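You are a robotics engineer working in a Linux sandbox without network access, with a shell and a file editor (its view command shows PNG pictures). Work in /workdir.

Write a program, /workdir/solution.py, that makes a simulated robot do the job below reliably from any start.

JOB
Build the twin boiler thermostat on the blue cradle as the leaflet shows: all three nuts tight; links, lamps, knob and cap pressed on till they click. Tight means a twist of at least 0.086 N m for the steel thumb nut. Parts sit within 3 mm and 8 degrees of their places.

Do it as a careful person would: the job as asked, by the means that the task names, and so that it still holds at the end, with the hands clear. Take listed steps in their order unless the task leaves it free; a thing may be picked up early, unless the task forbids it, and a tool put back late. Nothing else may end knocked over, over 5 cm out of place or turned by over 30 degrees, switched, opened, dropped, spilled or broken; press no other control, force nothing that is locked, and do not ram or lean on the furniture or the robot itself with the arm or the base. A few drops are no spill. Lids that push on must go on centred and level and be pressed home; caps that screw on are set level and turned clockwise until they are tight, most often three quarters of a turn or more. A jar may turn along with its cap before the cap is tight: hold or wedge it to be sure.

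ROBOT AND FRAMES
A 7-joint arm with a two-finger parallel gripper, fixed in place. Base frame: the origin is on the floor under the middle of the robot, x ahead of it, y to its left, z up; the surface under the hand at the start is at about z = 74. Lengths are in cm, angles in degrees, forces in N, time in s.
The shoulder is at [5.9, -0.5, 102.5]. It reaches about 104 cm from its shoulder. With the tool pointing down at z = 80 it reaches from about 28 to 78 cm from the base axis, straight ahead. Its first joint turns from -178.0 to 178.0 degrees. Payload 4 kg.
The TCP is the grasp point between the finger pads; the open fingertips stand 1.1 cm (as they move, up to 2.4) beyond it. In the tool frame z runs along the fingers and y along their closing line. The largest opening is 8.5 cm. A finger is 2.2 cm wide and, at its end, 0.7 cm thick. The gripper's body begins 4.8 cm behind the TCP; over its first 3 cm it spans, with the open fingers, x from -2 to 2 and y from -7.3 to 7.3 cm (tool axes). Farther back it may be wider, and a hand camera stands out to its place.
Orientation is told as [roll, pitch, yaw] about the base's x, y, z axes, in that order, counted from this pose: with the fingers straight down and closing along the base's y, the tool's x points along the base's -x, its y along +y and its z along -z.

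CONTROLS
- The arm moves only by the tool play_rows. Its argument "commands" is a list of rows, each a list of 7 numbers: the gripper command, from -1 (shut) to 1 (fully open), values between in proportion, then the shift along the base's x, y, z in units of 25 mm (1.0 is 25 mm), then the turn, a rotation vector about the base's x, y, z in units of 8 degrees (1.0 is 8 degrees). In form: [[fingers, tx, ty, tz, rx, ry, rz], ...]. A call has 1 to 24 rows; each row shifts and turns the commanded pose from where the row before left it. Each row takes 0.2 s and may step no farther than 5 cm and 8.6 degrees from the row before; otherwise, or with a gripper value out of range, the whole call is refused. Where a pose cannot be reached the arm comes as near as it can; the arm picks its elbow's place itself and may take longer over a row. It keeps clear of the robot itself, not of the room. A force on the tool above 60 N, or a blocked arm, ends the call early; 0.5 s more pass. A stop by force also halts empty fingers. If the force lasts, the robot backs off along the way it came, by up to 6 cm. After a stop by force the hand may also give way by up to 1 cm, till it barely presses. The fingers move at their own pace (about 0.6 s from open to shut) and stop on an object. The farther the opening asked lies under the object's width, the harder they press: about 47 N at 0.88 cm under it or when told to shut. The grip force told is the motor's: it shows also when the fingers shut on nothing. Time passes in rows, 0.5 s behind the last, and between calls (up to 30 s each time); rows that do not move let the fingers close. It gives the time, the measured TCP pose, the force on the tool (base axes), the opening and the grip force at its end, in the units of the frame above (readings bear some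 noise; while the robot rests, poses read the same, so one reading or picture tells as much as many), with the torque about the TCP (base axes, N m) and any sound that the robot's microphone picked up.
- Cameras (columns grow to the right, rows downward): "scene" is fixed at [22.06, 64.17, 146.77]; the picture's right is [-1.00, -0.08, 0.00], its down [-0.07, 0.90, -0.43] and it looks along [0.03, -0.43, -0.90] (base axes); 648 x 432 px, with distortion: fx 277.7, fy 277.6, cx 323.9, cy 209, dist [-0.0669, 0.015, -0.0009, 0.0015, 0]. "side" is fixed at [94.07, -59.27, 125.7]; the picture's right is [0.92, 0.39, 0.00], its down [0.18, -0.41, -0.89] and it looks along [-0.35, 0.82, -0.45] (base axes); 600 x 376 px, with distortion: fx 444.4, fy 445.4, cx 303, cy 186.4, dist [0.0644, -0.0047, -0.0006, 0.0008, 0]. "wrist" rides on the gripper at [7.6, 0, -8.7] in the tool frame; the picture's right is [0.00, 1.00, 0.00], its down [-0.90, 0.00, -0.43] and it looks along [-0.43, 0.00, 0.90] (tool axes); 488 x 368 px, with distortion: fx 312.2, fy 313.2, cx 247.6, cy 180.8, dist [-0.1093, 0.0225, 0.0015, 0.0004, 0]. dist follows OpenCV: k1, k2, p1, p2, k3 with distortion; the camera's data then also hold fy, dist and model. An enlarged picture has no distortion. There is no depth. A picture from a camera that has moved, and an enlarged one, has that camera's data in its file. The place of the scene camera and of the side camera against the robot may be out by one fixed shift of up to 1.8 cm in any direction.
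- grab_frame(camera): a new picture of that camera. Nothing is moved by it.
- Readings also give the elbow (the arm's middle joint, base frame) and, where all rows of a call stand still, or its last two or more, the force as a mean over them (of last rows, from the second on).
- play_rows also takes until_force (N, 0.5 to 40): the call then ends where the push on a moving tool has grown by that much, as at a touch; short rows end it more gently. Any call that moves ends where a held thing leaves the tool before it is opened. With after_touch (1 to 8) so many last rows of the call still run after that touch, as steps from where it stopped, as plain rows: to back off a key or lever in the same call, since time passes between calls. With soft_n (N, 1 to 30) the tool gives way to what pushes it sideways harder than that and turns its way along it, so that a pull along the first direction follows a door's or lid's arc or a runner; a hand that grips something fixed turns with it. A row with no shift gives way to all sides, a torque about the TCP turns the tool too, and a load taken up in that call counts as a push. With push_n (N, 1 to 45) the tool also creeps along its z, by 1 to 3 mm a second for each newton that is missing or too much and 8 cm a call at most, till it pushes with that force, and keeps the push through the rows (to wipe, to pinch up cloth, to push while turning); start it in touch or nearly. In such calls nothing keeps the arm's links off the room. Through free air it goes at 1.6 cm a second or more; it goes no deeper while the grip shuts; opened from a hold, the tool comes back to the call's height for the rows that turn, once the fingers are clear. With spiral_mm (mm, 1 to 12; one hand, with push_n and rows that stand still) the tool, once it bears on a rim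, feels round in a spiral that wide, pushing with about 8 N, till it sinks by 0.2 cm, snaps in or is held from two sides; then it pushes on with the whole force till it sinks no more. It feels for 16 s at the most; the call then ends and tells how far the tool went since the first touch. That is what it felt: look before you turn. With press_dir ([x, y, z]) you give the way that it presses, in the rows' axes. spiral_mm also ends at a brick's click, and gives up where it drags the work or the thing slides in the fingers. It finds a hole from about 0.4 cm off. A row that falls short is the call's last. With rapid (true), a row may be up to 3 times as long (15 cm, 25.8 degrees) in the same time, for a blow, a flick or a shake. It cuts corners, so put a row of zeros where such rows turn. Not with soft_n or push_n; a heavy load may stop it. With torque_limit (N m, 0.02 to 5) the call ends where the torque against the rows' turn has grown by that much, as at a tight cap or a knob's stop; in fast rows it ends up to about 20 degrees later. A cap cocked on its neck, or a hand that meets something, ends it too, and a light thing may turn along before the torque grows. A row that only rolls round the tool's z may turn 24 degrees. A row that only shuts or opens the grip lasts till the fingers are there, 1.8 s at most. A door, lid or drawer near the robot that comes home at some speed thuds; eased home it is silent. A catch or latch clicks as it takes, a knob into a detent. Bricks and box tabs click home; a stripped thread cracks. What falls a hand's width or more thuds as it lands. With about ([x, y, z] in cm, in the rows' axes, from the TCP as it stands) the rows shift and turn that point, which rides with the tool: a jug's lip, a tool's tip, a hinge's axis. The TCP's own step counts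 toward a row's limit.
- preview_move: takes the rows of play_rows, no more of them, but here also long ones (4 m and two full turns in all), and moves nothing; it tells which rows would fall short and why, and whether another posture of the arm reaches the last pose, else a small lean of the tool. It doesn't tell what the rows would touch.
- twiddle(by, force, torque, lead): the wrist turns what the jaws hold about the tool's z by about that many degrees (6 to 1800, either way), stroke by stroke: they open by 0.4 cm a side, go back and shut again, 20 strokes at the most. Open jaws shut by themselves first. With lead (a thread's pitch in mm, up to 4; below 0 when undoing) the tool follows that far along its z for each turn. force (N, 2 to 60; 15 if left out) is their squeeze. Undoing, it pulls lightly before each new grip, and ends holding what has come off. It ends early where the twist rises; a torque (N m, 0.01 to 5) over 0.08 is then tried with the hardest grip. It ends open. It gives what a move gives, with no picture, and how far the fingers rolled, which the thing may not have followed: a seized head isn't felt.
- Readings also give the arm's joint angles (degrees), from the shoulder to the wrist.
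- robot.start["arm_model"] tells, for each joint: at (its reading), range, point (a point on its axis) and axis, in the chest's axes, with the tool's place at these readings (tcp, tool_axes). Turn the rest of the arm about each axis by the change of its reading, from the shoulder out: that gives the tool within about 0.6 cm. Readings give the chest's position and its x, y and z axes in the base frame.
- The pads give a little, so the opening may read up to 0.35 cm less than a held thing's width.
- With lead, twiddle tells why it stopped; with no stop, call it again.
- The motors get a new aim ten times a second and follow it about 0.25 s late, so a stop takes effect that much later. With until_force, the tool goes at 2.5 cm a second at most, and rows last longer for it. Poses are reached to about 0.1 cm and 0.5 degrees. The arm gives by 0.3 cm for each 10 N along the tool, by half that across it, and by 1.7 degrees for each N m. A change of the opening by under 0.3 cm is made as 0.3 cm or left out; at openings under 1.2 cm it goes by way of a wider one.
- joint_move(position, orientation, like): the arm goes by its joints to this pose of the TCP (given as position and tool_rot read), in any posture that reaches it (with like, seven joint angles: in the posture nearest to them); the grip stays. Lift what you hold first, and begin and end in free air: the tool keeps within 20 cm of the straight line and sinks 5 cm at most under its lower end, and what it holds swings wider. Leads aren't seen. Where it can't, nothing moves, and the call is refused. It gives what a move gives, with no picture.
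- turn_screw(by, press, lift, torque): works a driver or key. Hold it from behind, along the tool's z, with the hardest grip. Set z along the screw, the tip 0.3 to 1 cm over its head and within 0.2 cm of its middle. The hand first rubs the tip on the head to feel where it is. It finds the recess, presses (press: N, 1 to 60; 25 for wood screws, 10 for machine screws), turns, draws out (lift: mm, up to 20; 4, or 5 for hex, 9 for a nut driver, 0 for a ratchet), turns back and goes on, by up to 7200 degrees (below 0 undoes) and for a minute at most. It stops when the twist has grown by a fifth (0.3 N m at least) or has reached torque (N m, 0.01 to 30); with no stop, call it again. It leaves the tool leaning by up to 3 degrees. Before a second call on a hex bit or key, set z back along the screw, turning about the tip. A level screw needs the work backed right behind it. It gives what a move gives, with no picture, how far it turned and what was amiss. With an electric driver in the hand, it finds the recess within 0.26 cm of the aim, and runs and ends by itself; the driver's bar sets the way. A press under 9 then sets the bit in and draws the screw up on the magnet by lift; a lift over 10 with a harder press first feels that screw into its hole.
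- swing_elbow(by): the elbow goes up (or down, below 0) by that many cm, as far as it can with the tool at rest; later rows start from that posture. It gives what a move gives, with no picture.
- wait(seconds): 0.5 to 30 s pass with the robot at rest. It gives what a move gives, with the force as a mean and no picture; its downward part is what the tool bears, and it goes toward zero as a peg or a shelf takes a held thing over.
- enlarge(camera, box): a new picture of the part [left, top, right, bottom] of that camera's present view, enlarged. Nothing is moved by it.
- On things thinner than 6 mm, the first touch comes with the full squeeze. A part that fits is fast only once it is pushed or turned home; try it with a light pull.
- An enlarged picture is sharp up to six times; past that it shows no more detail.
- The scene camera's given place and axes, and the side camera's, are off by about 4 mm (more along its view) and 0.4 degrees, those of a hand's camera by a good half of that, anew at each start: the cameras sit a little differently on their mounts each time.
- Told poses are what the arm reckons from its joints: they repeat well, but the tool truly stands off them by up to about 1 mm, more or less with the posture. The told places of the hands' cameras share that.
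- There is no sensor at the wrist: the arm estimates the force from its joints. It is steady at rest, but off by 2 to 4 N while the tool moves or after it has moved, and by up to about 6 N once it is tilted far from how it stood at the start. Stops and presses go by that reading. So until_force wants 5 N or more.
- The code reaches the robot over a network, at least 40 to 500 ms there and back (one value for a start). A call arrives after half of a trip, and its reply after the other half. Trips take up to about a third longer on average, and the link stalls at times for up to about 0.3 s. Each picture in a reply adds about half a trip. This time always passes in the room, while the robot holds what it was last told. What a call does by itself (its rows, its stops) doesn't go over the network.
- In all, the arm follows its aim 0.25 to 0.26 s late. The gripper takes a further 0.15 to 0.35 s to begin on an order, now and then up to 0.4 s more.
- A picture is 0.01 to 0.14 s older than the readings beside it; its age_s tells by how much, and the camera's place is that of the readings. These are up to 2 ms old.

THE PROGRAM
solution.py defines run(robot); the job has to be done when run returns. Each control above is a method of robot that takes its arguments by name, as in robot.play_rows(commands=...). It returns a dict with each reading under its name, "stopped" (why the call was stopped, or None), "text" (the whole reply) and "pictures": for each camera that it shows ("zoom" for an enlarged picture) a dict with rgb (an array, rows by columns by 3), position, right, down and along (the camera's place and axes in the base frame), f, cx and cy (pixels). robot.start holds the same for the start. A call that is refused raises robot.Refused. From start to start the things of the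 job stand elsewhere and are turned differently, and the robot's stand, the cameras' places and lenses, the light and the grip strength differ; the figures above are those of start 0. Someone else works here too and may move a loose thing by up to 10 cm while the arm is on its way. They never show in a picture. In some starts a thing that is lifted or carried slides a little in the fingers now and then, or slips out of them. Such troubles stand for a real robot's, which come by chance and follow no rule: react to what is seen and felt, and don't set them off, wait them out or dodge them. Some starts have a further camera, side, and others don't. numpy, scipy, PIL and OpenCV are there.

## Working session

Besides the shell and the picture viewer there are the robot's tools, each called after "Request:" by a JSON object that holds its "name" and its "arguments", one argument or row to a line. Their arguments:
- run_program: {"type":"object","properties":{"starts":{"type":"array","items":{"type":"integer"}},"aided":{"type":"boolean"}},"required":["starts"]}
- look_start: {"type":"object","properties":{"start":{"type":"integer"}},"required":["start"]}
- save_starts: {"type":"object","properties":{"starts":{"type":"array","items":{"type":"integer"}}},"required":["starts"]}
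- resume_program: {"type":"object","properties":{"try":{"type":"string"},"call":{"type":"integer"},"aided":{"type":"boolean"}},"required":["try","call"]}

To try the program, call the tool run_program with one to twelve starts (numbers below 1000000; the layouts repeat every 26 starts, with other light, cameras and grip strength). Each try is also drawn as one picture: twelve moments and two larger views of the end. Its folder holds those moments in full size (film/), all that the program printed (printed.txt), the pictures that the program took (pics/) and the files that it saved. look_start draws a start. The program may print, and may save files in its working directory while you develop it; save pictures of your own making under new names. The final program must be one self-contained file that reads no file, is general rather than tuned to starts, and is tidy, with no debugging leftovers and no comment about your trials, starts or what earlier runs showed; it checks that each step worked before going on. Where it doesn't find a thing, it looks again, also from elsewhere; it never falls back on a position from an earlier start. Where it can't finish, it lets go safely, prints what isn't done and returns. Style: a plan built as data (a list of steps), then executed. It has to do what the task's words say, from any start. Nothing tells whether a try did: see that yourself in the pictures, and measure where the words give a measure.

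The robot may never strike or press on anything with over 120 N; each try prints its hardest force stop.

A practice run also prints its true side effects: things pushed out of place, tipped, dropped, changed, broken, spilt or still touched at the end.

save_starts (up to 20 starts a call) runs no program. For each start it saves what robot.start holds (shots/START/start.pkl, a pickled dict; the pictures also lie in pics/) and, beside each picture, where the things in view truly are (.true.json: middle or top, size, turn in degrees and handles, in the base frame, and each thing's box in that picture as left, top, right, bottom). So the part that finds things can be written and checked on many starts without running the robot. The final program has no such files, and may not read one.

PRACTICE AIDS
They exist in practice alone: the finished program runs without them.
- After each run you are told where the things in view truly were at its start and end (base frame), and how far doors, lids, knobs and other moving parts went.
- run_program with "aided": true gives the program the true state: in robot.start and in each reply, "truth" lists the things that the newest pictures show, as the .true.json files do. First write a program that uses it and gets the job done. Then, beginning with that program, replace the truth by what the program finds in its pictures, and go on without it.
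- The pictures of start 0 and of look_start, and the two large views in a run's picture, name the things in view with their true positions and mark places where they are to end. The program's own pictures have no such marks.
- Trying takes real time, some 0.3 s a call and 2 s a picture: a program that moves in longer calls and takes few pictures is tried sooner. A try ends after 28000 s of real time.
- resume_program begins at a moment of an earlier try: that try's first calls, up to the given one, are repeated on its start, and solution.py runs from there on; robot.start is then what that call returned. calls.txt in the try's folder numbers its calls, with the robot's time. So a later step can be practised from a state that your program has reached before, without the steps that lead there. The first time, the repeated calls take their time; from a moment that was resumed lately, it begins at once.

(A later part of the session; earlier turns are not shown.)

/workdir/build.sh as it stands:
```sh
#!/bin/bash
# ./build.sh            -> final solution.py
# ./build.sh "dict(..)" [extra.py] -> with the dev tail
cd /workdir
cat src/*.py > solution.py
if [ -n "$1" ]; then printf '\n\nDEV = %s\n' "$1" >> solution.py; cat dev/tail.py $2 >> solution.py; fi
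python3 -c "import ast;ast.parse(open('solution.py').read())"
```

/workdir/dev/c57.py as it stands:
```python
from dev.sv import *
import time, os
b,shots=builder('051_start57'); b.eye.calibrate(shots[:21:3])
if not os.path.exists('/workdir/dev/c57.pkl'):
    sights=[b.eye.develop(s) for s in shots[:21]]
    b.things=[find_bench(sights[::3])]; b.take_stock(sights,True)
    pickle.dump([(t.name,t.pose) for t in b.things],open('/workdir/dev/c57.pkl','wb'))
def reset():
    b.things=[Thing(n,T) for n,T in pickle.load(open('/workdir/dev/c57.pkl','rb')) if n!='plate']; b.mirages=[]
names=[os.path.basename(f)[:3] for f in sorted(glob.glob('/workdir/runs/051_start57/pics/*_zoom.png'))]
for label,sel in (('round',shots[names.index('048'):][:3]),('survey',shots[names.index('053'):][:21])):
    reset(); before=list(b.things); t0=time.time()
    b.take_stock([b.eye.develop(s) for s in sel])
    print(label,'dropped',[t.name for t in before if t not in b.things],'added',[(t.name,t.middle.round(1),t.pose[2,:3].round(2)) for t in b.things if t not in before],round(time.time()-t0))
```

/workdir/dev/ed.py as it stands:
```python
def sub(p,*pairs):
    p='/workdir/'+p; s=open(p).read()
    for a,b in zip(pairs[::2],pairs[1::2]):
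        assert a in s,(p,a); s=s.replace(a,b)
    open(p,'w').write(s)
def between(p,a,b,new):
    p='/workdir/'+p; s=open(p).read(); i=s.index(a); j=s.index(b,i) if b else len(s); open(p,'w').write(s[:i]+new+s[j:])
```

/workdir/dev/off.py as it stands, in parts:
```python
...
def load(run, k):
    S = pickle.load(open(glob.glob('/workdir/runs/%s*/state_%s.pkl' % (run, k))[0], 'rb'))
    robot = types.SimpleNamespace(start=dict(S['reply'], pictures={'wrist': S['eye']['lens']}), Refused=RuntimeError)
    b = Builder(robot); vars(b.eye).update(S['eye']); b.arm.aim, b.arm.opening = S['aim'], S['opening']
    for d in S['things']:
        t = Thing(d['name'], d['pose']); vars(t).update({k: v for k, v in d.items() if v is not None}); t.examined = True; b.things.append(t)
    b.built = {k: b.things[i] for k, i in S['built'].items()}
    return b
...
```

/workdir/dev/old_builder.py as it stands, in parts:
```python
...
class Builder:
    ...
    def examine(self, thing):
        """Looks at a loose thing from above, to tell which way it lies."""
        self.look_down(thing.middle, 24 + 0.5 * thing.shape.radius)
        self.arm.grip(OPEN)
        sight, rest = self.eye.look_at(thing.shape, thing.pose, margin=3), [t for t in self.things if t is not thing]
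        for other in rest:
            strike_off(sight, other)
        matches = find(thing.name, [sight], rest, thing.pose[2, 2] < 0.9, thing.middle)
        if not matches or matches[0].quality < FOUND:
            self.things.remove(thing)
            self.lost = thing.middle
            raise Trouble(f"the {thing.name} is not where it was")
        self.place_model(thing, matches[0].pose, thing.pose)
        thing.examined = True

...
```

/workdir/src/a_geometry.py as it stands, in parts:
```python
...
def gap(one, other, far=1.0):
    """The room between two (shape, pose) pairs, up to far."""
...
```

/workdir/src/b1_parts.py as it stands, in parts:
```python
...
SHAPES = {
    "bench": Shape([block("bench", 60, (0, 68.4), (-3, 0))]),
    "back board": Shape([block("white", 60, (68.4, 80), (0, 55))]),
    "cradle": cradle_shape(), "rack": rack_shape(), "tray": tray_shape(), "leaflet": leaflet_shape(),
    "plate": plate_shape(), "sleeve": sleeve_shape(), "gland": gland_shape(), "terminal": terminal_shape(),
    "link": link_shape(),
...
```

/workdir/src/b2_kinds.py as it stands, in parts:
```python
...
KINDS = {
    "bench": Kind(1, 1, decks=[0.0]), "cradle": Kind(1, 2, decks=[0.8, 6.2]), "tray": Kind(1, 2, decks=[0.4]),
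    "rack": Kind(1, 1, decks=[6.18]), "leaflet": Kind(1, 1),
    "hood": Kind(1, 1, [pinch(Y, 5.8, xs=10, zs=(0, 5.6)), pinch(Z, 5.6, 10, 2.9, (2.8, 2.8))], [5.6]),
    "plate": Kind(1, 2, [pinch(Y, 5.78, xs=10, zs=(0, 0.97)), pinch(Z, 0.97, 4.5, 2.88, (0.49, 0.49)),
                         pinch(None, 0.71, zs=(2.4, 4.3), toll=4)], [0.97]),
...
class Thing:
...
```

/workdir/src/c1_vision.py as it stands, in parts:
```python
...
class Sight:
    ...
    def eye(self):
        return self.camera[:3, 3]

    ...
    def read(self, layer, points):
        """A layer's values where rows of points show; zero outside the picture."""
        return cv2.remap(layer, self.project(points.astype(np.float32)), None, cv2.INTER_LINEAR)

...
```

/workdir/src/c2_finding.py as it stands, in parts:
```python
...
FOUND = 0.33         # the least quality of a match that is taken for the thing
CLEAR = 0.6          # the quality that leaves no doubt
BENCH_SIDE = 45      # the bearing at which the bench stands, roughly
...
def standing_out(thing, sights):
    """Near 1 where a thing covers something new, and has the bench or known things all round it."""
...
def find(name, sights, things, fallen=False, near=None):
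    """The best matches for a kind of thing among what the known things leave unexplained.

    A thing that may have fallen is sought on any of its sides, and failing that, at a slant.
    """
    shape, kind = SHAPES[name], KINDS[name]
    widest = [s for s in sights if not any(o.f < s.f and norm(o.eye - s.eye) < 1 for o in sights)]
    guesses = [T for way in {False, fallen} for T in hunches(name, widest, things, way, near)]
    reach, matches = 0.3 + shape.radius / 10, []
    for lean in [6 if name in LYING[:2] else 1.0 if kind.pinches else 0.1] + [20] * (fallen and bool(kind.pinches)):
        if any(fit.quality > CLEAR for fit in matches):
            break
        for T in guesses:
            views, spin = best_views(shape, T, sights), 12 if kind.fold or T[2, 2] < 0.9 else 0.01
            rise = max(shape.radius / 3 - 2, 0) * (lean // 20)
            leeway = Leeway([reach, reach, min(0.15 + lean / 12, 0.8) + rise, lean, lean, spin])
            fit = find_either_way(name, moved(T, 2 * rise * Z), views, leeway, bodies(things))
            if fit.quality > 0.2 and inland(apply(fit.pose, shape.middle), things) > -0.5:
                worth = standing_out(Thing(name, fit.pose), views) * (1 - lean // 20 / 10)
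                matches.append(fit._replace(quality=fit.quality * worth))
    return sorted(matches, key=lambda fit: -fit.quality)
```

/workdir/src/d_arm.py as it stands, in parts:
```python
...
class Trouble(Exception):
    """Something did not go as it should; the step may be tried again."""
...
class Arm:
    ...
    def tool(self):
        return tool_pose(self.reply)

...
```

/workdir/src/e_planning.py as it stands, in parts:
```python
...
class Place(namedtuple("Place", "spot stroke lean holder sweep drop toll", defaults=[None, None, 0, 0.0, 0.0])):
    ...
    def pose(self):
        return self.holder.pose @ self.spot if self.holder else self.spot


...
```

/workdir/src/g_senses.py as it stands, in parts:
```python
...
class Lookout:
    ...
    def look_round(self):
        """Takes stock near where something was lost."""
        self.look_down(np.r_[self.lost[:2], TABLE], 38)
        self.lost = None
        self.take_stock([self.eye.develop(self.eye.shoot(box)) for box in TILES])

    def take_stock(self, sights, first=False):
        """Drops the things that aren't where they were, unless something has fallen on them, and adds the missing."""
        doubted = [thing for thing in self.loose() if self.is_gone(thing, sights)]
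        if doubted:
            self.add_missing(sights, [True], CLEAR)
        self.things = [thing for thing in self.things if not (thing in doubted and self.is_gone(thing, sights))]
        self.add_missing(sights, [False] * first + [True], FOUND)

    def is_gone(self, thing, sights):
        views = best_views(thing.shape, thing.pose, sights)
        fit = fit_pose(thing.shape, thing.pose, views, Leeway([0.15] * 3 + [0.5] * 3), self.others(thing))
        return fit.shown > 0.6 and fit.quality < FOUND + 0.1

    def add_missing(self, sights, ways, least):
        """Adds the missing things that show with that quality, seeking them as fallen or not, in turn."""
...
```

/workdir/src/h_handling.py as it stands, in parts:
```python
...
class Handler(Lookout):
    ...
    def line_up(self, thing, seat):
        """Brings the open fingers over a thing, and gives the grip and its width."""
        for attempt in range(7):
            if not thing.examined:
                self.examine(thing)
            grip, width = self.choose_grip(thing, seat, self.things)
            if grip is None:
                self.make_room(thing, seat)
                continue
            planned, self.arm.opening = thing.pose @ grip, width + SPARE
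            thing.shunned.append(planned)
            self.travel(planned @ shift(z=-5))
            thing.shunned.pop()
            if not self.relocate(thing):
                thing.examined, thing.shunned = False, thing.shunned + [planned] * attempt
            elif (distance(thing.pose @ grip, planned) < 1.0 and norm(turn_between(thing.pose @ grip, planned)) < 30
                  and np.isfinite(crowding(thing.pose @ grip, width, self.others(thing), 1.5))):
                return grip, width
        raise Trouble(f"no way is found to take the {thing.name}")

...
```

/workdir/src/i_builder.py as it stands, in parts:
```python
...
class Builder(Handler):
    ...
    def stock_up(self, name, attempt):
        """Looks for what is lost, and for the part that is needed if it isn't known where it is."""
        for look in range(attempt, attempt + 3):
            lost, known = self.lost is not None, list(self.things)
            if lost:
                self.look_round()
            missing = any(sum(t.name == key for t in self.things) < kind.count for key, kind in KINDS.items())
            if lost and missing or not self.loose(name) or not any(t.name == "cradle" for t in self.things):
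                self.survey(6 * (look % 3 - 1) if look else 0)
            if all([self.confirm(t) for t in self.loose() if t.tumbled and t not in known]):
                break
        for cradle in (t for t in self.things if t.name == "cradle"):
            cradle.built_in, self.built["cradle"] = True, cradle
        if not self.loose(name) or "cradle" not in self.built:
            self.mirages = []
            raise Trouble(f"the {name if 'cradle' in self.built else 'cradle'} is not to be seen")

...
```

```bash
cd /workdir && python3 - <<'E'
exec(open('/workdir/dev/ed.py').read())
sub('src/c2_finding.py',
'''CLEAR = 0.6 ''','''FAIR = 0.43          # the least quality with which a known thing counts as still there
CLEAR = 0.6 ''',
'''    A thing that may have fallen is sought on any of its sides, and failing that, at a slant.
    """
    shape, kind = SHAPES[name], KINDS[name]
''','''    A thing that may have fallen is sought on any of its sides, and failing that, at a slant.
    A match counts less where it would lie inside another loose thing.
    """
    shape, kind = SHAPES[name], KINDS[name]
    loose = [(t.shape, t.pose) for t in things if t.kind.pinches and not t.built_in]
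''',
'''                worth = standing_out(Thing(name, fit.pose), views) * (1 - lean // 20 / 10)
''','''                inside = any(gap((shape, fit.pose), other, 0) < -0.5 for other in loose)
                worth = standing_out(Thing(name, fit.pose), views) * (1 - lean // 20 / 10) * (1 - 0.35 * inside)
''')
sub('src/g_senses.py','self.add_missing(sights, [True], CLEAR)','self.add_missing(sights, [True], FAIR)','fit.quality < FOUND + 0.1','fit.quality < FAIR')
sub('src/h_handling.py','''        for attempt in range(7):
            if not thing.examined:''','''        for attempt in range(5):
            if not thing.examined:''',
'''        raise Trouble(f"no way is found to take the {thing.name}")''','''        self.lost = thing.middle
        raise Trouble(f"no way is found to take the {thing.name}")''')
sub('src/i_builder.py',
'''        """Looks for what is lost, and for the part that is needed if it isn't known where it is."""''',
'''        """Looks for what is lost and for the part that is needed; after repeated trouble, over the whole bench."""''',
'''            if lost and missing or not self.loose(name) or not any(t.name == "cradle" for t in self.things):
''','''            needed = not self.loose(name) or not any(t.name == "cradle" for t in self.things)
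            if lost and missing or needed or look == attempt and attempt % 4 == 3:
''')
E
python3 -m dev.c57; grep -n "self.lost" src/*.py; awk 'length>120' src/*.py
```

```text
round dropped [] added [('plate', array([55.2, 49.6, 83.3]), array([0., 0., 1.]))] 3
survey dropped [] added [('plate', array([55.2, 49.7, 83.3]), array([0., 0., 1.]))] 6
src/g_senses.py:22:        self.things, self.hold, self.lost, self.mirages, self.drags = [], None, None, [], []
src/g_senses.py:33:        self.hold, self.lost = None, near
src/g_senses.py:101:        self.look_down(np.r_[self.lost[:2], TABLE], 38)
src/g_senses.py:102:        self.lost = None
src/h_handling.py:85:        self.lost = thing.middle
src/i_builder.py:98:            lost, known = self.lost is not None, list(self.things)
```

```bash
cd /workdir && sed -i 's/self\.lost\b/self.mishap/g' src/*.py && python3 - <<'E'
exec(open('/workdir/dev/ed.py').read())
sub('src/g_senses.py','"""Takes stock near where something was lost."""','"""Takes stock near the place of the last mishap."""')
sub('src/i_builder.py','lost, known = self.mishap is not None','upset, known = self.mishap is not None','            if lost:\n','            if upset:\n','if lost and missing or','if upset and missing or')
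E
sed -n 95,112p src/i_builder.py; awk 'length>120' src/*.py
cat >> dev/c57.py <<'E'
pickle.dump(dict(error=b.eye.error,cast=b.eye.cast),open('/workdir/dev/c57e.pkl','wb'))
E
python3 -m dev.c57
cat > dev/x57.py <<'E'
_init2 = Builder.__init__
def init2(self, robot):
    _init2(self, robot)
    vars(self.eye).update(pickle.load(open('/workdir/dev/c57e.pkl', 'rb')))
    self.things = [Thing(n, T) for n, T in pickle.load(open('/workdir/dev/c57.pkl', 'rb')) if n != 'plate']
    for t in self.things: t.examined = t.pose[2, 2] > 0.9
    self.mishap = self.arm.tool[:3, 3]
Builder.__init__ = init2
E
./build.sh "dict(keep=1,stop=2,limit=1200)" dev/x57.py
```

```text
    def stock_up(self, name, attempt):
        """Looks for what is lost and for the part that is needed; after repeated trouble, over the whole bench."""
        for look in range(attempt, attempt + 3):
            upset, known = self.mishap is not None, list(self.things)
            if upset:
                self.look_round()
            missing = any(sum(t.name == key for t in self.things) < kind.count for key, kind in KINDS.items())
            needed = not self.loose(name) or not any(t.name == "cradle" for t in self.things)
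            if upset and missing or needed or look == attempt and attempt % 4 == 3:
                self.survey(6 * (look % 3 - 1) if look else 0)
            if all([self.confirm(t) for t in self.loose() if t.tumbled and t not in known]):
                break
        for cradle in (t for t in self.things if t.name == "cradle"):
            cradle.built_in, self.built["cradle"] = True, cradle
        if not self.loose(name) or "cradle" not in self.built:
            self.mirages = []
            raise Trouble(f"the {name if 'cradle' in self.built else 'cradle'} is not to be seen")

round dropped [] added [('plate', array([55.2, 49.6, 83.3]), array([0., 0., 1.]))] 4
survey dropped [] added [('plate', array([55.2, 49.7, 83.3]), array([0., 0., 1.]))] 6
```

Request:
{"name": "resume_program", "arguments": {
  "try": "051_start57",
  "call": 38
}}

```text
start 57: the program ran to its end; ended at 271 s after 92 calls; force stops 0; side effects: none; picture: runs/053_start57/film.png
truly, at the start (base frame, cm): back plate middle [17.1, 59.4, 77.7], turned -44.0 degrees; brass immersion sleeve middle [34.5, 69.7, 75.1], turned -51.0 degrees; brass immersion sleeve middle [23.6, 63.4, 77.0], turned -90.0 degrees; control thermostat middle [36.6, 43.3, 76.1], turned -85.0 degrees; safety limiter middle [49.2, 79.0, 75.7], turned -86.0 degrees; clamp bar middle [32.7, 81.8, 74.4], turned -174.0 degrees; terminal block middle [62.9, 24.0, 75.7], turned -36.0 degrees; cable gland middle [71.6, 17.6, 75.4], turned -36.0 degrees; terminal block middle [67.0, 21.0, 75.7], turned -36.0 degrees; cable gland middle [76.0, 14.4, 75.4], turned -36.0 degrees; housing hood middle [56.1, 49.4, 76.8], turned 118.0 degrees; link plug middle [59.1, 18.8, 75.1], turned -36.0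 degrees; link plug middle [63.1, 15.8, 75.1], turned -36.0 degrees; steel thumb nut middle [57.5, 14.1, 74.9], turned -36.0 degrees; steel thumb nut middle [61.9, 10.8, 74.9], turned -36.0 degrees; steel thumb nut middle [66.4, 7.6, 74.9], turned -36.0 degrees
truly, at the end (base frame, cm): back plate middle [48.7, 41.7, 83.9], turned -45.0 degrees; brass immersion sleeve middle [46.6, 43.8, 79.0], turned 76.0 degrees; brass immersion sleeve middle [23.6, 63.4, 77.0], turned -90.0 degrees; control thermostat middle [36.6, 43.3, 76.1], turned -85.0 degrees; safety limiter middle [49.2, 79.0, 75.7], turned -86.0 degrees; clamp bar middle [32.7, 81.8, 74.4], turned -174.0 degrees; terminal block middle [62.9, 24.0, 75.7], turned -36.0 degrees; cable gland middle [71.6, 17.6, 75.4], turned -36.0 degrees; terminal block middle [67.0, 21.0, 75.7], turned -36.0 degrees; cable gland middle [76.0, 14.4, 75.4], turned -36.0 degrees; housing hood middle [56.8, 49.8, 76.8], turned 119.0 degrees; link plug middle [59.1, 18.8, 75.1], turned -36.0 degrees; link plug middle [63.1, 15.8, 75.1], turned -36.0 degrees; steel thumb nut middle [57.5, 14.1, 74.9], turned -36.0 degrees; steel thumb nut middle [61.9, 10.8, 74.9], turned -36.0 degrees; steel thumb nut middle [66.4, 7.6, 74.9], turned -36.0 degrees
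real 235 s, calls 91
```

```bash
cd /workdir && ./build.sh "dict(keep=1,stop=1,drop=[0],times=3,seed=21,limit=1500)"
```

```text
(no output)
```

Request:
{"name": "run_program", "arguments": {
  "starts": [5,31,13,16]
}}

```text
start 5: the program ran to its end; ended at 256 s after 146 calls; force stops 0; side effects: none; picture: runs/054_start5/film.png
truly, at the start (base frame, cm): back plate middle [17.1, 59.4, 77.7], turned -44.0 degrees; brass immersion sleeve middle [23.6, 63.4, 77.0], turned -90.0 degrees; control thermostat middle [36.6, 43.3, 76.1], turned -85.0 degrees; safety limiter middle [49.2, 79.0, 75.7], turned -86.0 degrees; clamp bar middle [32.7, 81.8, 74.4], turned -174.0 degrees; terminal block middle [62.9, 24.0, 75.7], turned -36.0 degrees; cable gland middle [71.6, 17.6, 75.4], turned -36.0 degrees; terminal block middle [67.0, 21.0, 75.7], turned -36.0 degrees; cable gland middle [76.0, 14.4, 75.4], turned -36.0 degrees; housing hood middle [56.1, 49.4, 76.8], turned 118.0 degrees; link plug middle [59.1, 18.8, 75.1], turned -36.0 degrees; link plug middle [63.1, 15.8, 75.1], turned -36.0 degrees; steel thumb nut middle [57.5, 14.1, 74.9], turned -36.0 degrees; steel thumb nut middle [61.9, 10.8, 74.9], turned -36.0 degrees; steel thumb nut middle [66.4, 7.6, 74.9], turned -36.0 degrees; setting knob middle [69.2, 12.2, 75.3], turned -36.0 degrees
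truly, at the end (base frame, cm): back plate middle [48.8, 41.7, 83.9], turned -45.0 degrees; brass immersion sleeve middle [23.6, 63.4, 77.0], turned -90.0 degrees; control thermostat middle [35.4, 46.3, 76.1], turned -138.0 degrees; safety limiter middle [49.2, 79.0, 75.7], turned -86.0 degrees; clamp bar middle [32.7, 81.8, 74.4], turned -174.0 degrees; terminal block middle [62.9, 24.0, 75.7], turned -36.0 degrees; cable gland middle [71.6, 17.6, 75.4], turned -36.0 degrees; terminal block middle [67.0, 21.0, 75.7], turned -36.0 degrees; cable gland middle [76.0, 14.4, 75.4], turned -36.0 degrees; housing hood middle [56.1, 49.4, 76.8], turned 118.0 degrees; link plug middle [59.1, 18.8, 75.1], turned -36.0 degrees; link plug middle [63.1, 15.8, 75.1], turned -36.0 degrees; steel thumb nut middle [57.5, 14.1, 74.9], turned -36.0 degrees; steel thumb nut middle [61.9, 10.8, 74.9], turned -36.0 degrees; steel thumb nut middle [66.4, 7.6, 74.9], turned -36.0 degrees; setting knob middle [69.2, 12.2, 75.3], turned -36.0 degrees
DROP back plate
back plate: the control slipped out of the fingers
DROP back plate
back plate: the plate slipped out of the fingers
DROP back plate
back plate: the plate slipped out of the fingers
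real 292 s, calls 146

start 31: the program ran to its end; ended at 266 s after 149 calls; force stops 0; side effects: none; picture: runs/054_start31/film.png
truly, at the start (base frame, cm): back plate middle [17.1, 59.4, 77.7], turned -44.0 degrees; brass immersion sleeve middle [34.5, 69.7, 75.1], turned -51.0 degrees; brass immersion sleeve middle [23.6, 63.4, 77.0], turned -90.0 degrees; control thermostat middle [36.6, 43.3, 76.1], turned -85.0 degrees; safety limiter middle [49.2, 79.0, 75.7], turned -86.0 degrees; clamp bar middle [32.7, 81.8, 74.4], turned -174.0 degrees; terminal block middle [62.9, 24.0, 75.7], turned -36.0 degrees; cable gland middle [71.6, 17.6, 75.4], turned -36.0 degrees; terminal block middle [67.0, 21.0, 75.7], turned -36.0 degrees; cable gland middle [76.0, 14.4, 75.4], turned -36.0 degrees; housing hood middle [56.1, 49.4, 76.8], turned 118.0 degrees; link plug middle [59.1, 18.8, 75.1], turned -36.0 degrees; link plug middle [63.1, 15.8, 75.1], turned -36.0 degrees; steel thumb nut middle [57.5, 14.1, 74.9], turned -36.0 degrees; steel thumb nut middle [61.9, 10.8, 74.9], turned -36.0 degrees; steel thumb nut middle [66.4, 7.6, 74.9], turned -36.0 degrees
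truly, at the end (base frame, cm): back plate middle [48.8, 41.7, 83.9], turned -45.0 degrees; brass immersion sleeve middle [34.5, 69.7, 75.1], turned -51.0 degrees; brass immersion sleeve middle [23.6, 63.4, 77.0], turned -90.0 degrees; control thermostat middle [28.1, 38.2, 76.1], turned -85.0 degrees; safety limiter middle [49.2, 79.0, 75.7], turned -86.0 degrees; clamp bar middle [32.7, 81.8, 74.4], turned -174.0 degrees; terminal block middle [62.9, 24.0, 75.7], turned -36.0 degrees; cable gland middle [71.6, 17.6, 75.4], turned -36.0 degrees; terminal block middle [67.0, 21.0, 75.7], turned -36.0 degrees; cable gland middle [76.0, 14.4, 75.4], turned -36.0 degrees; housing hood middle [56.1, 49.4, 76.8], turned 118.0 degrees; link plug middle [59.1, 18.8, 75.1], turned -36.0 degrees; link plug middle [63.1, 15.8, 75.1], turned -36.0 degrees; steel thumb nut middle [57.5, 14.1, 74.9], turned -36.0 degrees; steel thumb nut middle [61.9, 10.8, 74.9], turned -36.0 degrees; steel thumb nut middle [66.4, 7.6, 74.9], turned -36.0 degrees
back plate: the control is not where it was
DROP back plate
back plate: the plate slipped out of the fingers
DROP back plate
back plate: the plate slipped out of the fingers
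DROP back plate
back plate: the plate slipped out of the fingers
real 284 s, calls 149

start 13: the program ran to its end; ended at 263 s after 145 calls; force stops 0; side effects: none; picture: runs/054_start13/film.png
truly, at the start (base frame, cm): back plate middle [14.4, 47.4, 77.7], turned 151.0 degrees; brass immersion sleeve middle [55.5, 34.3, 77.0], turned -154.0 degrees; brass immersion sleeve middle [29.5, 45.1, 77.0], turned 6.0 degrees; control thermostat middle [35.1, 30.4, 75.7], turned -83.0 degrees; safety limiter middle [45.7, 51.8, 76.1], turned 63.0 degrees; clamp bar middle [48.8, 60.1, 74.4], turned 170.0 degrees; terminal block middle [67.2, 5.1, 75.7], turned -47.0 degrees; cable gland middle [74.6, -2.7, 75.4], turned -47.0 degrees; terminal block middle [70.6, 1.4, 75.7], turned -47.0 degrees; cable gland middle [78.3, -6.7, 75.4], turned -47.0 degrees; housing hood middle [65.1, 25.1, 76.8], turned -39.0 degrees; link plug middle [62.5, 0.6, 75.1], turned -47.0 degrees; link plug middle [65.9, -3.0, 75.1], turned -47.0 degrees; steel thumb nut middle [60.1, -3.7, 74.9], turned -47.0 degrees; steel thumb nut middle [63.9, -7.7, 74.9], turned -47.0 degrees; steel thumb nut middle [67.6, -11.7, 74.9], turned -47.0 degrees
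truly, at the end (base frame, cm): back plate middle [52.4, 24.0, 83.9], turned 135.0 degrees; brass immersion sleeve middle [53.0, 34.4, 74.7], turned 156.0 degrees; brass immersion sleeve middle [29.5, 45.1, 77.0], turned 6.0 degrees; control thermostat middle [35.9, 28.1, 75.7], turned -72.0 degrees; safety limiter middle [45.7, 51.8, 76.1], turned 63.0 degrees; clamp bar middle [48.8, 60.1, 74.4], turned 170.0 degrees; terminal block middle [67.2, 5.1, 75.7], turned -47.0 degrees; cable gland middle [74.6, -2.7, 75.4], turned -47.0 degrees; terminal block middle [70.6, 1.4, 75.7], turned -47.0 degrees; cable gland middle [78.3, -6.7, 75.4], turned -47.0 degrees; housing hood middle [64.6, 23.6, 76.8], turned -40.0 degrees; link plug middle [62.5, 0.6, 75.1], turned -47.0 degrees; link plug middle [65.9, -3.0, 75.1], turned -47.0 degrees; steel thumb nut middle [60.1, -3.7, 74.9], turned -47.0 degrees; steel thumb nut middle [63.9, -7.7, 74.9], turned -47.0 degrees; steel thumb nut middle [67.6, -11.7, 74.9], turned -47.0 degrees
DROP back plate
back plate: the plate slipped out of the fingers
DROP back plate
back plate: the plate slipped out of the fingers
DROP back plate
back plate: the plate slipped out of the fingers
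real 302 s, calls 145

start 16: the program ran to its end; ended at 254 s after 138 calls; force stops 0; side effects: none; picture: runs/054_start16/film.png
truly, at the start (base frame, cm): back plate middle [36.8, 33.9, 77.7], turned -69.0 degrees; brass immersion sleeve middle [45.3, 51.4, 77.0], turned -23.0 degrees; brass immersion sleeve middle [51.0, 26.8, 77.0], turned 49.0 degrees; control thermostat middle [31.2, 74.3, 75.7], turned 38.0 degrees; safety limiter middle [26.6, 49.2, 76.1], turned -159.0 degrees; clamp bar middle [27.0, 64.9, 74.4], turned -157.0 degrees; terminal block middle [70.4, 14.9, 75.7], turned -47.0 degrees; cable gland middle [77.7, 7.0, 75.4], turned -47.0 degrees; terminal block middle [73.8, 11.2, 75.7], turned -47.0 degrees; cable gland middle [81.4, 2.9, 75.4], turned -47.0 degrees; housing hood middle [91.8, 22.5, 76.8], turned 169.0 degrees; link plug middle [65.6, 10.4, 75.1], turned -47.0 degrees; link plug middle [69.0, 6.8, 75.1], turned -47.0 degrees; steel thumb nut middle [63.2, 6.2, 74.9], turned -47.0 degrees; steel thumb nut middle [66.9, 2.1, 74.9], turned -47.0 degrees; steel thumb nut middle [70.6, -1.9, 74.9], turned -47.0 degrees
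truly, at the end (base frame, cm): back plate middle [59.4, 31.1, 83.9], turned 135.0 degrees; brass immersion sleeve middle [45.3, 51.4, 77.0], turned -23.0 degrees; brass immersion sleeve middle [51.0, 26.8, 77.0], turned 49.0 degrees; control thermostat middle [31.2, 74.3, 75.7], turned 38.0 degrees; safety limiter middle [26.6, 49.2, 76.1], turned -159.0 degrees; clamp bar middle [27.0, 64.9, 74.4], turned -157.0 degrees; terminal block middle [70.4, 14.9, 75.7], turned -47.0 degrees; cable gland middle [77.7, 7.0, 75.4], turned -47.0 degrees; terminal block middle [73.8, 11.2, 75.7], turned -47.0 degrees; cable gland middle [81.4, 2.9, 75.4], turned -47.0 degrees; housing hood middle [91.8, 22.5, 76.8], turned 169.0 degrees; link plug middle [65.6, 10.4, 75.1], turned -47.0 degrees; link plug middle [69.0, 6.8, 75.1], turned -47.0 degrees; steel thumb nut middle [63.2, 6.2, 74.9], turned -47.0 degrees; steel thumb nut middle [66.9, 2.1, 74.9], turned -47.0 degrees; steel thumb nut middle [70.6, -1.9, 74.9], turned -47.0 degrees
DROP back plate
back plate: the plate slipped out of the fingers
DROP back plate
back plate: the plate slipped out of the fingers
DROP back plate
back plate: the plate slipped out of the fingers
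real 281 s, calls 138
```

```bash
cd /workdir && ./build.sh && cp solution.py dev/solution_055.py && cat ends.py
```

```text
import sys,glob
from PIL import Image, ImageDraw
fs=sorted(f for r in sys.argv[1:] for f in glob.glob(f'runs/{r}*/film.png'))
W=Image.new('RGB',(640*2,260*((len(fs)+1)//2)))
for i,f in enumerate(fs):
    d=f.rsplit('/',1)[0]; last=Image.open(sorted(glob.glob(d+'/film/*.png'))[-1]).convert('RGB')
    a=last.resize((330,220)); b=Image.open(f).crop((695,600,1225,1000)).resize((310,234))
    x,y=640*(i%2),260*(i//2); W.paste(a,(x,y+14)); W.paste(b,(x+330,y+14)); ImageDraw.Draw(W).text((x+3,y+1),d[5:])
W.save('v.png')
```

Request:
{"name": "run_program", "arguments": {
  "starts": [59,60,61,62]
}}

```text
start 59: the program ran to its end; ended at 1693 s after 658 calls; force stops 0; side effects: none; picture: runs/055_start59/film.png
truly, at the start (base frame, cm): back plate middle [20.1, 56.7, 77.7], turned 30.0 degrees; brass immersion sleeve middle [52.2, 57.6, 77.0], turned 104.0 degrees; brass immersion sleeve middle [39.0, 37.1, 77.0], turned 62.0 degrees; control thermostat middle [22.3, 51.2, 76.1], turned 43.0 degrees; safety limiter middle [55.7, 37.2, 76.5], turned 53.0 degrees; clamp bar middle [57.6, 52.6, 74.4], turned 146.0 degrees; terminal block middle [61.9, 22.6, 75.7], turned -47.0 degrees; cable gland middle [69.1, 14.8, 75.4], turned -47.0 degrees; terminal block middle [65.3, 19.0, 75.7], turned -47.0 degrees; cable gland middle [72.9, 10.8, 75.4], turned -47.0 degrees; housing hood middle [75.0, 31.7, 76.8], turned -18.0 degrees; link plug middle [57.1, 18.2, 75.1], turned -47.0 degrees; link plug middle [60.5, 14.5, 75.1], turned -47.0 degrees; steel thumb nut middle [54.7, 13.9, 74.9], turned -47.0 degrees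; steel thumb nut middle [58.4, 9.9, 74.9], turned -47.0 degrees; steel thumb nut middle [62.1, 5.9, 74.9], turned -47.0 degrees
truly, at the end (base frame, cm): back plate middle [52.4, 38.2, 83.9], turned -45.0 degrees; brass immersion sleeve middle [54.5, 36.3, 79.0], turned 14.0 degrees; brass immersion sleeve middle [50.4, 40.4, 79.0], turned 135.0 degrees; control thermostat middle [50.4, 40.4, 82.6], turned -44.0 degrees; safety limiter middle [54.5, 36.3, 82.5], turned -45.0 degrees; clamp bar middle [52.4, 38.3, 85.1], turned -44.0 degrees; terminal block middle [47.1, 43.6, 82.5], turned -45.0 degrees; cable gland middle [45.4, 45.3, 82.2], turned 135.0 degrees; terminal block middle [57.7, 33.0, 82.5], turned -45.0 degrees; cable gland middle [59.4, 31.3, 82.2], turned -45.0 degrees; housing hood middle [52.4, 38.3, 84.0], turned -45.0 degrees; link plug middle [47.1, 43.6, 83.8], turned -45.0 degrees; link plug middle [57.7, 33.0, 83.8], turned -45.0 degrees; steel thumb nut middle [52.4, 38.2, 86.0], turned 22.0 degrees; steel thumb nut middle [48.3, 42.2, 87.3], turned -55.0 degrees; steel thumb nut middle [56.4, 34.2, 87.3], turned -56.0 degrees
left gland: the gland slipped out of the fingers
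left gland: the arm did not arrive (stopped in row 1: the held thing left the tool; the commanded pose is now the measured one)
right link: the link slipped out of the fingers
reset cap: the cap slipped out of the fingers

start 60: the program ran to its end; ended at 1429 s after 605 calls; force stops 0; side effects: none; picture: runs/055_start60/film.png
truly, at the start (base frame, cm): back plate middle [30.5, 48.9, 77.7], turned 158.0 degrees; brass immersion sleeve middle [56.2, 55.0, 77.0], turned 39.0 degrees; brass immersion sleeve middle [48.7, 72.8, 77.0], turned -30.0 degrees; control thermostat middle [42.8, 55.3, 80.7], turned 179.0 degrees; safety limiter middle [52.7, 33.0, 76.1], turned -123.0 degrees; clamp bar middle [18.8, 64.2, 74.4], turned -74.0 degrees; terminal block middle [69.6, 29.5, 75.7], turned -59.0 degrees; cable gland middle [75.2, 20.3, 75.4], turned -59.0 degrees; terminal block middle [72.2, 25.2, 75.7], turned -59.0 degrees; cable gland middle [78.0, 15.6, 75.4], turned -59.0 degrees; housing hood middle [75.9, 39.2, 76.8], turned 139.0 degrees; link plug middle [64.1, 26.1, 75.1], turned -59.0 degrees; link plug middle [66.7, 21.8, 75.1], turned -59.0 degrees; steel thumb nut middle [60.8, 22.4, 74.9], turned -59.0 degrees; steel thumb nut middle [63.7, 17.7, 74.9], turned -59.0 degrees; steel thumb nut middle [66.5, 13.0, 74.9], turned -59.0 degrees
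truly, at the end (base frame, cm): back plate middle [52.3, 45.2, 83.9], turned 135.0 degrees; brass immersion sleeve middle [50.3, 47.3, 79.0], turned -45.0 degrees; brass immersion sleeve middle [54.4, 43.2, 79.0], turned -104.0 degrees; control thermostat middle [50.3, 47.4, 82.6], turned 135.0 degrees; safety limiter middle [54.4, 43.2, 82.5], turned -45.0 degrees; clamp bar middle [52.3, 45.3, 85.1], turned -46.0 degrees; terminal block middle [47.0, 50.5, 82.5], turned 135.0 degrees; cable gland middle [45.3, 52.2, 82.2], turned 135.0 degrees; terminal block middle [57.6, 39.9, 82.5], turned 135.0 degrees; cable gland middle [59.3, 38.2, 82.2], turned -45.0 degrees; housing hood middle [52.3, 45.3, 84.0], turned -45.0 degrees; link plug middle [47.0, 50.5, 83.8], turned -44.0 degrees; link plug middle [57.6, 39.9, 83.8], turned -46.0 degrees; steel thumb nut middle [52.3, 45.2, 86.0], turned 22.0 degrees; steel thumb nut middle [48.3, 49.2, 87.3], turned 79.0 degrees; steel thumb nut middle [56.3, 41.2, 87.3], turned -114.0 degrees
back plate: the plate slipped out of the fingers
reset cap: the cap does not go into its place

start 61: the program ran to its end; ended at 1412 s after 657 calls; force stops 0; side effects: none; picture: runs/055_start61/film.png
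truly, at the start (base frame, cm): back plate middle [29.3, 40.0, 77.7], turned 144.0 degrees; brass immersion sleeve middle [41.5, 41.0, 77.0], turned 149.0 degrees; brass immersion sleeve middle [68.7, 39.3, 74.7], turned 159.0 degrees; control thermostat middle [61.8, 31.3, 76.9], turned 0.0 degrees; safety limiter middle [21.3, 70.4, 75.7], turned 16.0 degrees; clamp bar middle [31.4, 52.5, 74.4], turned 161.0 degrees; terminal block middle [70.2, 14.0, 75.7], turned -51.0 degrees; cable gland middle [77.0, 5.7, 75.4], turned -51.0 degrees; terminal block middle [73.4, 10.2, 75.7], turned -51.0 degrees; cable gland middle [80.4, 1.5, 75.4], turned -51.0 degrees; housing hood middle [88.6, 17.5, 76.8], turned 140.0 degrees; link plug middle [65.2, 9.9, 75.1], turned -51.0 degrees; link plug middle [68.3, 6.1, 75.1], turned -51.0 degrees; steel thumb nut middle [62.5, 5.8, 74.9], turned -51.0 degrees; steel thumb nut middle [65.9, 1.5, 74.9], turned -51.0 degrees; steel thumb nut middle [69.4, -2.7, 74.9], turned -51.0 degrees
truly, at the end (base frame, cm): back plate middle [59.4, 31.1, 83.9], turned 135.0 degrees; brass immersion sleeve middle [61.4, 29.1, 79.0], turned -165.0 degrees; brass immersion sleeve middle [57.3, 33.2, 79.0], turned -165.0 degrees; control thermostat middle [57.3, 33.2, 82.6], turned -45.0 degrees; safety limiter middle [61.4, 29.1, 82.5], turned 135.0 degrees; clamp bar middle [59.4, 31.1, 85.1], turned 135.0 degrees; terminal block middle [54.1, 36.4, 82.5], turned -45.0 degrees; cable gland middle [52.3, 38.1, 82.2], turned 135.0 degrees; terminal block middle [64.7, 25.8, 82.5], turned -45.0 degrees; cable gland middle [66.4, 24.1, 82.2], turned -44.0 degrees; housing hood middle [59.4, 31.1, 84.0], turned -45.0 degrees; link plug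 middle [54.1, 36.4, 83.8], turned -46.0 degrees; link plug middle [64.7, 25.8, 83.9], turned -45.0 degrees; steel thumb nut middle [59.4, 31.1, 86.0], turned -146.0 degrees; steel thumb nut middle [55.3, 35.2, 87.3], turned -111.0 degrees; steel thumb nut middle [63.4, 27.1, 87.3], turned -118.0 degrees
knob: the knob slipped out of the fingers

start 62: the program ran to its end; ended at 1342 s after 590 calls; force stops 0; side effects: none; picture: runs/055_start62/film.png
truly, at the start (base frame, cm): back plate middle [29.8, 31.1, 77.7], turned -161.0 degrees; brass immersion sleeve middle [38.5, 19.1, 77.0], turned 121.0 degrees; brass immersion sleeve middle [49.7, 23.9, 77.8], turned -8.0 degrees; control thermostat middle [56.3, 53.6, 75.7], turned 51.0 degrees; safety limiter middle [23.9, 64.0, 76.1], turned 20.0 degrees; clamp bar middle [57.0, 33.2, 74.4], turned 80.0 degrees; terminal block middle [61.0, 8.5, 75.7], turned -41.0 degrees; cable gland middle [69.1, 1.5, 75.4], turned -41.0 degrees; terminal block middle [64.8, 5.3, 75.7], turned -41.0 degrees; cable gland middle [73.2, -2.1, 75.4], turned -41.0 degrees; housing hood middle [84.7, 5.3, 76.8], turned -58.0 degrees; link plug middle [56.7, 3.6, 75.1], turned -41.0 degrees; link plug middle [60.5, 0.4, 75.1], turned -41.0 degrees; steel thumb nut middle [54.8, -0.9, 74.9], turned -41.0 degrees; steel thumb nut middle [58.9, -4.5, 74.9], turned -41.0 degrees; steel thumb nut middle [63.0, -8.1, 74.9], turned -41.0 degrees
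truly, at the end (base frame, cm): back plate middle [52.3, 24.1, 83.9], turned 135.0 degrees; brass immersion sleeve middle [50.3, 26.3, 79.0], turned -165.0 degrees; brass immersion sleeve middle [54.4, 22.1, 79.0], turned 135.0 degrees; control thermostat middle [50.3, 26.3, 82.6], turned -45.0 degrees; safety limiter middle [54.4, 22.2, 82.5], turned -45.0 degrees; clamp bar middle [52.3, 24.2, 85.1], turned 135.0 degrees; terminal block middle [47.0, 29.4, 82.5], turned -45.0 degrees; cable gland middle [45.3, 31.1, 82.2], turned 135.0 degrees; terminal block middle [57.6, 18.9, 82.5], turned 135.0 degrees; cable gland middle [59.3, 17.1, 82.2], turned -45.0 degrees; housing hood middle [52.4, 24.2, 84.0], turned -45.0 degrees; link plug middle [47.0, 29.4, 83.8], turned -45.0 degrees; link plug middle [57.6, 18.9, 83.8], turned -45.0 degrees; steel thumb nut middle [52.3, 24.1, 86.0], turned -78.0 degrees; steel thumb nut middle [48.3, 28.1, 87.3], turned -52.0 degrees; steel thumb nut middle [56.4, 20.1, 87.3], turned -99.0 degrees
```

```bash
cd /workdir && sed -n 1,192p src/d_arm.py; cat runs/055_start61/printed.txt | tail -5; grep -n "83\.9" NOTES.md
```

```text
# ---------------------------------------------------------------------------------------------
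# The arm
# ---------------------------------------------------------------------------------------------
UPPER_ARM, FOREARM, HAND = 42.08, 31.44, 30.95
SHOULDER = np.array([6.0, 0.0, 102.5])
DOWN = turn(Y, 180)
OPEN = 8.5
STILL = np.zeros(6)


class Trouble(Exception):
    """Something did not go as it should; the step may be tried again."""


def camera_pose(picture):
    axes = np.array([picture["right"], picture["down"], picture["along"]]).T
    return pose(Rotation.from_matrix(axes).as_matrix(), picture["position"])


def tool_pose(reply):
    return pose(Rotation.from_euler("xyz", reply["tool_rot"], degrees=True).as_matrix(), reply["position"]) @ DOWN


def posture(T):
    """The arm's posture, with the elbow straight above, for one tool pose or for many.

    It gives the wrist's distance from the shoulder, the forearm's heading and pitch, and the
    three angles of the wrist.
    """
    x, y, z = np.moveaxis(T[..., :3, 3] - HAND * T[..., :3, 2] - SHOULDER, -1, 0)
    pan, span = np.arctan2(y, x), np.sqrt(x * x + y * y + z * z)
    bend = np.arccos(np.clip((span ** 2 + FOREARM ** 2 - UPPER_ARM ** 2) / (2 * span * FOREARM), -1, 1))
    pitch = np.arctan2(np.hypot(x, y), z) + bend
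    outward = np.cos(pan)[..., None] * T[..., 0, :3] + np.sin(pan)[..., None] * T[..., 1, :3]
    side = np.cos(pan)[..., None] * T[..., 1, :3] - np.sin(pan)[..., None] * T[..., 0, :3]
    under = np.cos(pitch)[..., None] * outward - np.sin(pitch)[..., None] * T[..., 2, :3]
    along = np.sin(pitch)[..., None] * outward + np.cos(pitch)[..., None] * T[..., 2, :3]
    angles = [pan, pitch, np.arctan2(side[..., 2], under[..., 2]), np.arccos(np.clip(along[..., 2], -1, 1)),
              np.arctan2(-along[..., 1], along[..., 0])]
    return span, np.degrees(np.stack(angles, -1))


def orientation(angles):
    pan, pitch, roll, bend, spin = angles
    return (turn(Z, pan) @ turn(Y, pitch) @ turn(Z, roll) @ turn(Y, bend) @ turn(Z, spin + 180))[:3, :3]


def strain(T):
    """Zero for easy postures, rising toward the arm's limits, and infinite beyond them."""
    span, angles = posture(T)
    roll, bend, spin = np.moveaxis(np.abs(angles[..., 2:]), -1, 0)
    nearness = np.stack([(span - 69) / 4.1, (36 - span) / 6, (roll - 60) / 60, (30 - bend) / 20,
                         (bend - 100) / 12, (spin - 135) / 30, (angles[..., 0] - 90) / 20]).clip(0)
    return np.where(nearness.max(0) > 1, np.inf, (nearness ** 2).sum(0))


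def supple(T, slack):
    """Whether the wrist's joints keep off their ends, but for that many degrees."""
    _, bend, spin = np.abs(posture(T)[1][2:])
    return bend < 112 + slack and spin < 165 + slack


class Arm:
    """Moves the tool along poses, and keeps the last readings."""

    def __init__(self, robot):
        self.robot, self.reply = robot, robot.start
        self.aim, self.opening, self.clicked = self.tool, OPEN, False

    @property
    def tool(self):
        return tool_pose(self.reply)

    @property
    def width(self):
        return self.reply["width"]

    @property
    def wound_up(self):
        """Whether the arm is far from the posture for which the moves are planned."""
        _, lift, roll = self.reply["joint angles"][:3]
        return lift < -10 or abs(roll) > 70

    def call(self, control, **arguments):
        self.reply = getattr(self.robot, control)(**arguments)
        sounds = " ".join(line for line in self.reply["text"].splitlines() if line.startswith("heard"))
        self.clicked |= "snap" in sounds or "click" in sounds
        return self.reply

    def play(self, rows, openings=None, **options):
        """Plays rows of (shift, rotation vector), and tells why they were stopped, if they were."""
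        fingers = np.clip(2 * np.array(openings or [self.opening] * len(rows)) / OPEN - 1, -1, 1)
        commands = np.c_[fingers, np.array(rows) / [2.5, 2.5, 2.5, 8, 8, 8]].tolist()
        for first in range(0, len(commands), 24):
            if self.call("play_rows", commands=commands[first:first + 24], **options)["stopped"]:
                self.aim = self.tool
                break
        return self.reply["stopped"]

    def follow(self, poses, stride=3.5, **options):
        rows = []
        for T in poses:
            leg = np.r_[T[:3, 3] - self.aim[:3, 3], turn_between(self.aim, T)]
            count = int(max(norm(leg[:3]) / stride, norm(leg[3:]) / 8)) + 1
            rows += [leg / count] * count
            self.aim = T
        stopped = self.play(rows, **options)
        if not options:
            # The aim follows the readings, but for a share of what friction in the joints explains.
            lack, twist = self.aim[:3, 3] - self.tool[:3, 3], turn_between(self.tool, self.aim)
            self.aim = moved(spun(self.tool, twist * 0.3 / max(norm(twist), 0.45), self.tool[:3, 3]),
                             lack * 0.06 / max(norm(lack), 0.09))
        return stopped

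    def grip(self, opening):
        opening = float(np.clip(opening, 0, OPEN))
        if opening != self.opening:
            self.opening = opening
            self.play([STILL] * 2)

    def unwind(self, T):
        """Goes to a pose by the joints, in the posture that has the elbow on top."""
        pan, _, roll, bend, _ = posture(T)[1]
        angles = Rotation.from_matrix((T @ DOWN)[:3, :3]).as_euler("xyz", degrees=True).tolist()
        try:
            self.call("joint_move", position=T[:3, 3].tolist(), orientation=angles,
                      like=[pan, 30, 0, 90, roll, bend, wrap(angles[2] + 180 - pan)])
        except self.robot.Refused:
            pass
        self.aim = self.tool

    def ease_off(self, home):
        """Rises till the hand bears on nothing, but does not pull at a thing that is home."""
        risen = False
        for _ in range(10):
            height, push = self.tool[2, 3], self.reply["wrist_force"][2]
            if push < 5 and (risen or home):
                break
            self.play([np.r_[0, 0, max(0.028 * push, 0.08), 0, 0, 0]])
            risen = self.tool[2, 3] > height + 0.03
        self.aim = self.tool

    def feel_in(self, width):
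        """Feels round for the hole under a held thing and pushes it in; tells if the hole was felt."""
        self.play([STILL] * 3, push_n=12, spiral_mm=10 * width, press_dir=[0, 0, -1])
        return "two sides" in self.reply["text"]

    def drag(self, motions):
        """Comes down on what is just below, takes it through level motions under a light push, and tells its motion."""
        push, start = dict(push_n=8, press_dir=[0, 0, -1]), self.tool
        if self.follow([moved(self.aim, -2 * Z)], 0.2, until_force=7):
            self.play([STILL] * 2, **push)
            start = self.tool
            self.follow([M @ self.aim for M in motions], 0.7, **push)
        self.aim = end = self.tool
        self.follow([moved(end, 3 * Z)])
        return end @ inv(start) if end[2, 3] > start[2, 3] - 0.6 else np.eye(4)

    def shove(self, tool, motion):
        """Goes to a pose behind a thing, pushes it as far as it goes lightly, draws back, and tells its motion."""
        self.follow([tool], 0.5, until_force=9)
        start = self.aim
        self.follow([motion @ start], 0.5, until_force=12)
        end = self.aim
        self.follow([moved(end, -0.3 * unit(motion[:3, 3])) @ shift(z=-back) for back in (0, 5)], 1.5)
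        return end @ inv(start)

    def push_home(self, depth, force):
        """Comes down by about that depth and pushes straight and ever harder, up to that force, till it clicks."""
        floor = self.tool[2, 3] - depth - 0.5
        self.follow([moved(self.aim, (floor - self.aim[2, 3]) * Z)], 0.2, until_force=10)
        for _ in range(14):
            *side, push = self.reply["wrist_force"]
            relief = 0.015 * unit(side) * max(norm(side) - 4, 0)
            if (self.clicked or push > force or self.tool[2, 3] < floor
                    or self.play([np.r_[relief, -min(0.03 * (force + 5 - push), 0.45), 0, 0, 0]])):
                break
        self.ease_off(self.clicked)

    def spin(self, width, sweep, strokes):
        """Turns a nut clockwise with so light a grip that the pads slip once it is tight."""
        roll = np.r_[0, 0, 0, 0, 0, sweep / 5]
        self.opening = width + 0.7
        self.play(([STILL] + [-roll] * 5 + [STILL] + [roll] * 5) * strokes,
                  ([width - 0.3] * 6 + [self.opening] * 6) * strokes)

    def tighten(self, sweep, torque, pitch):
        """Turns a nut on by a short stroke, and tells if the twist has reached that torque."""
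        self.call("twiddle", by=sweep, force=15, torque=torque, lead=10 * pitch)
        self.aim = self.tool
        return "rose to the torque" in self.reply["text"]

knob: the knob slipped out of the fingers
```

```bash
cd /workdir && python3 ends.py 051_start55 051_start56 051_start58 055
```

```text
(no output)
```

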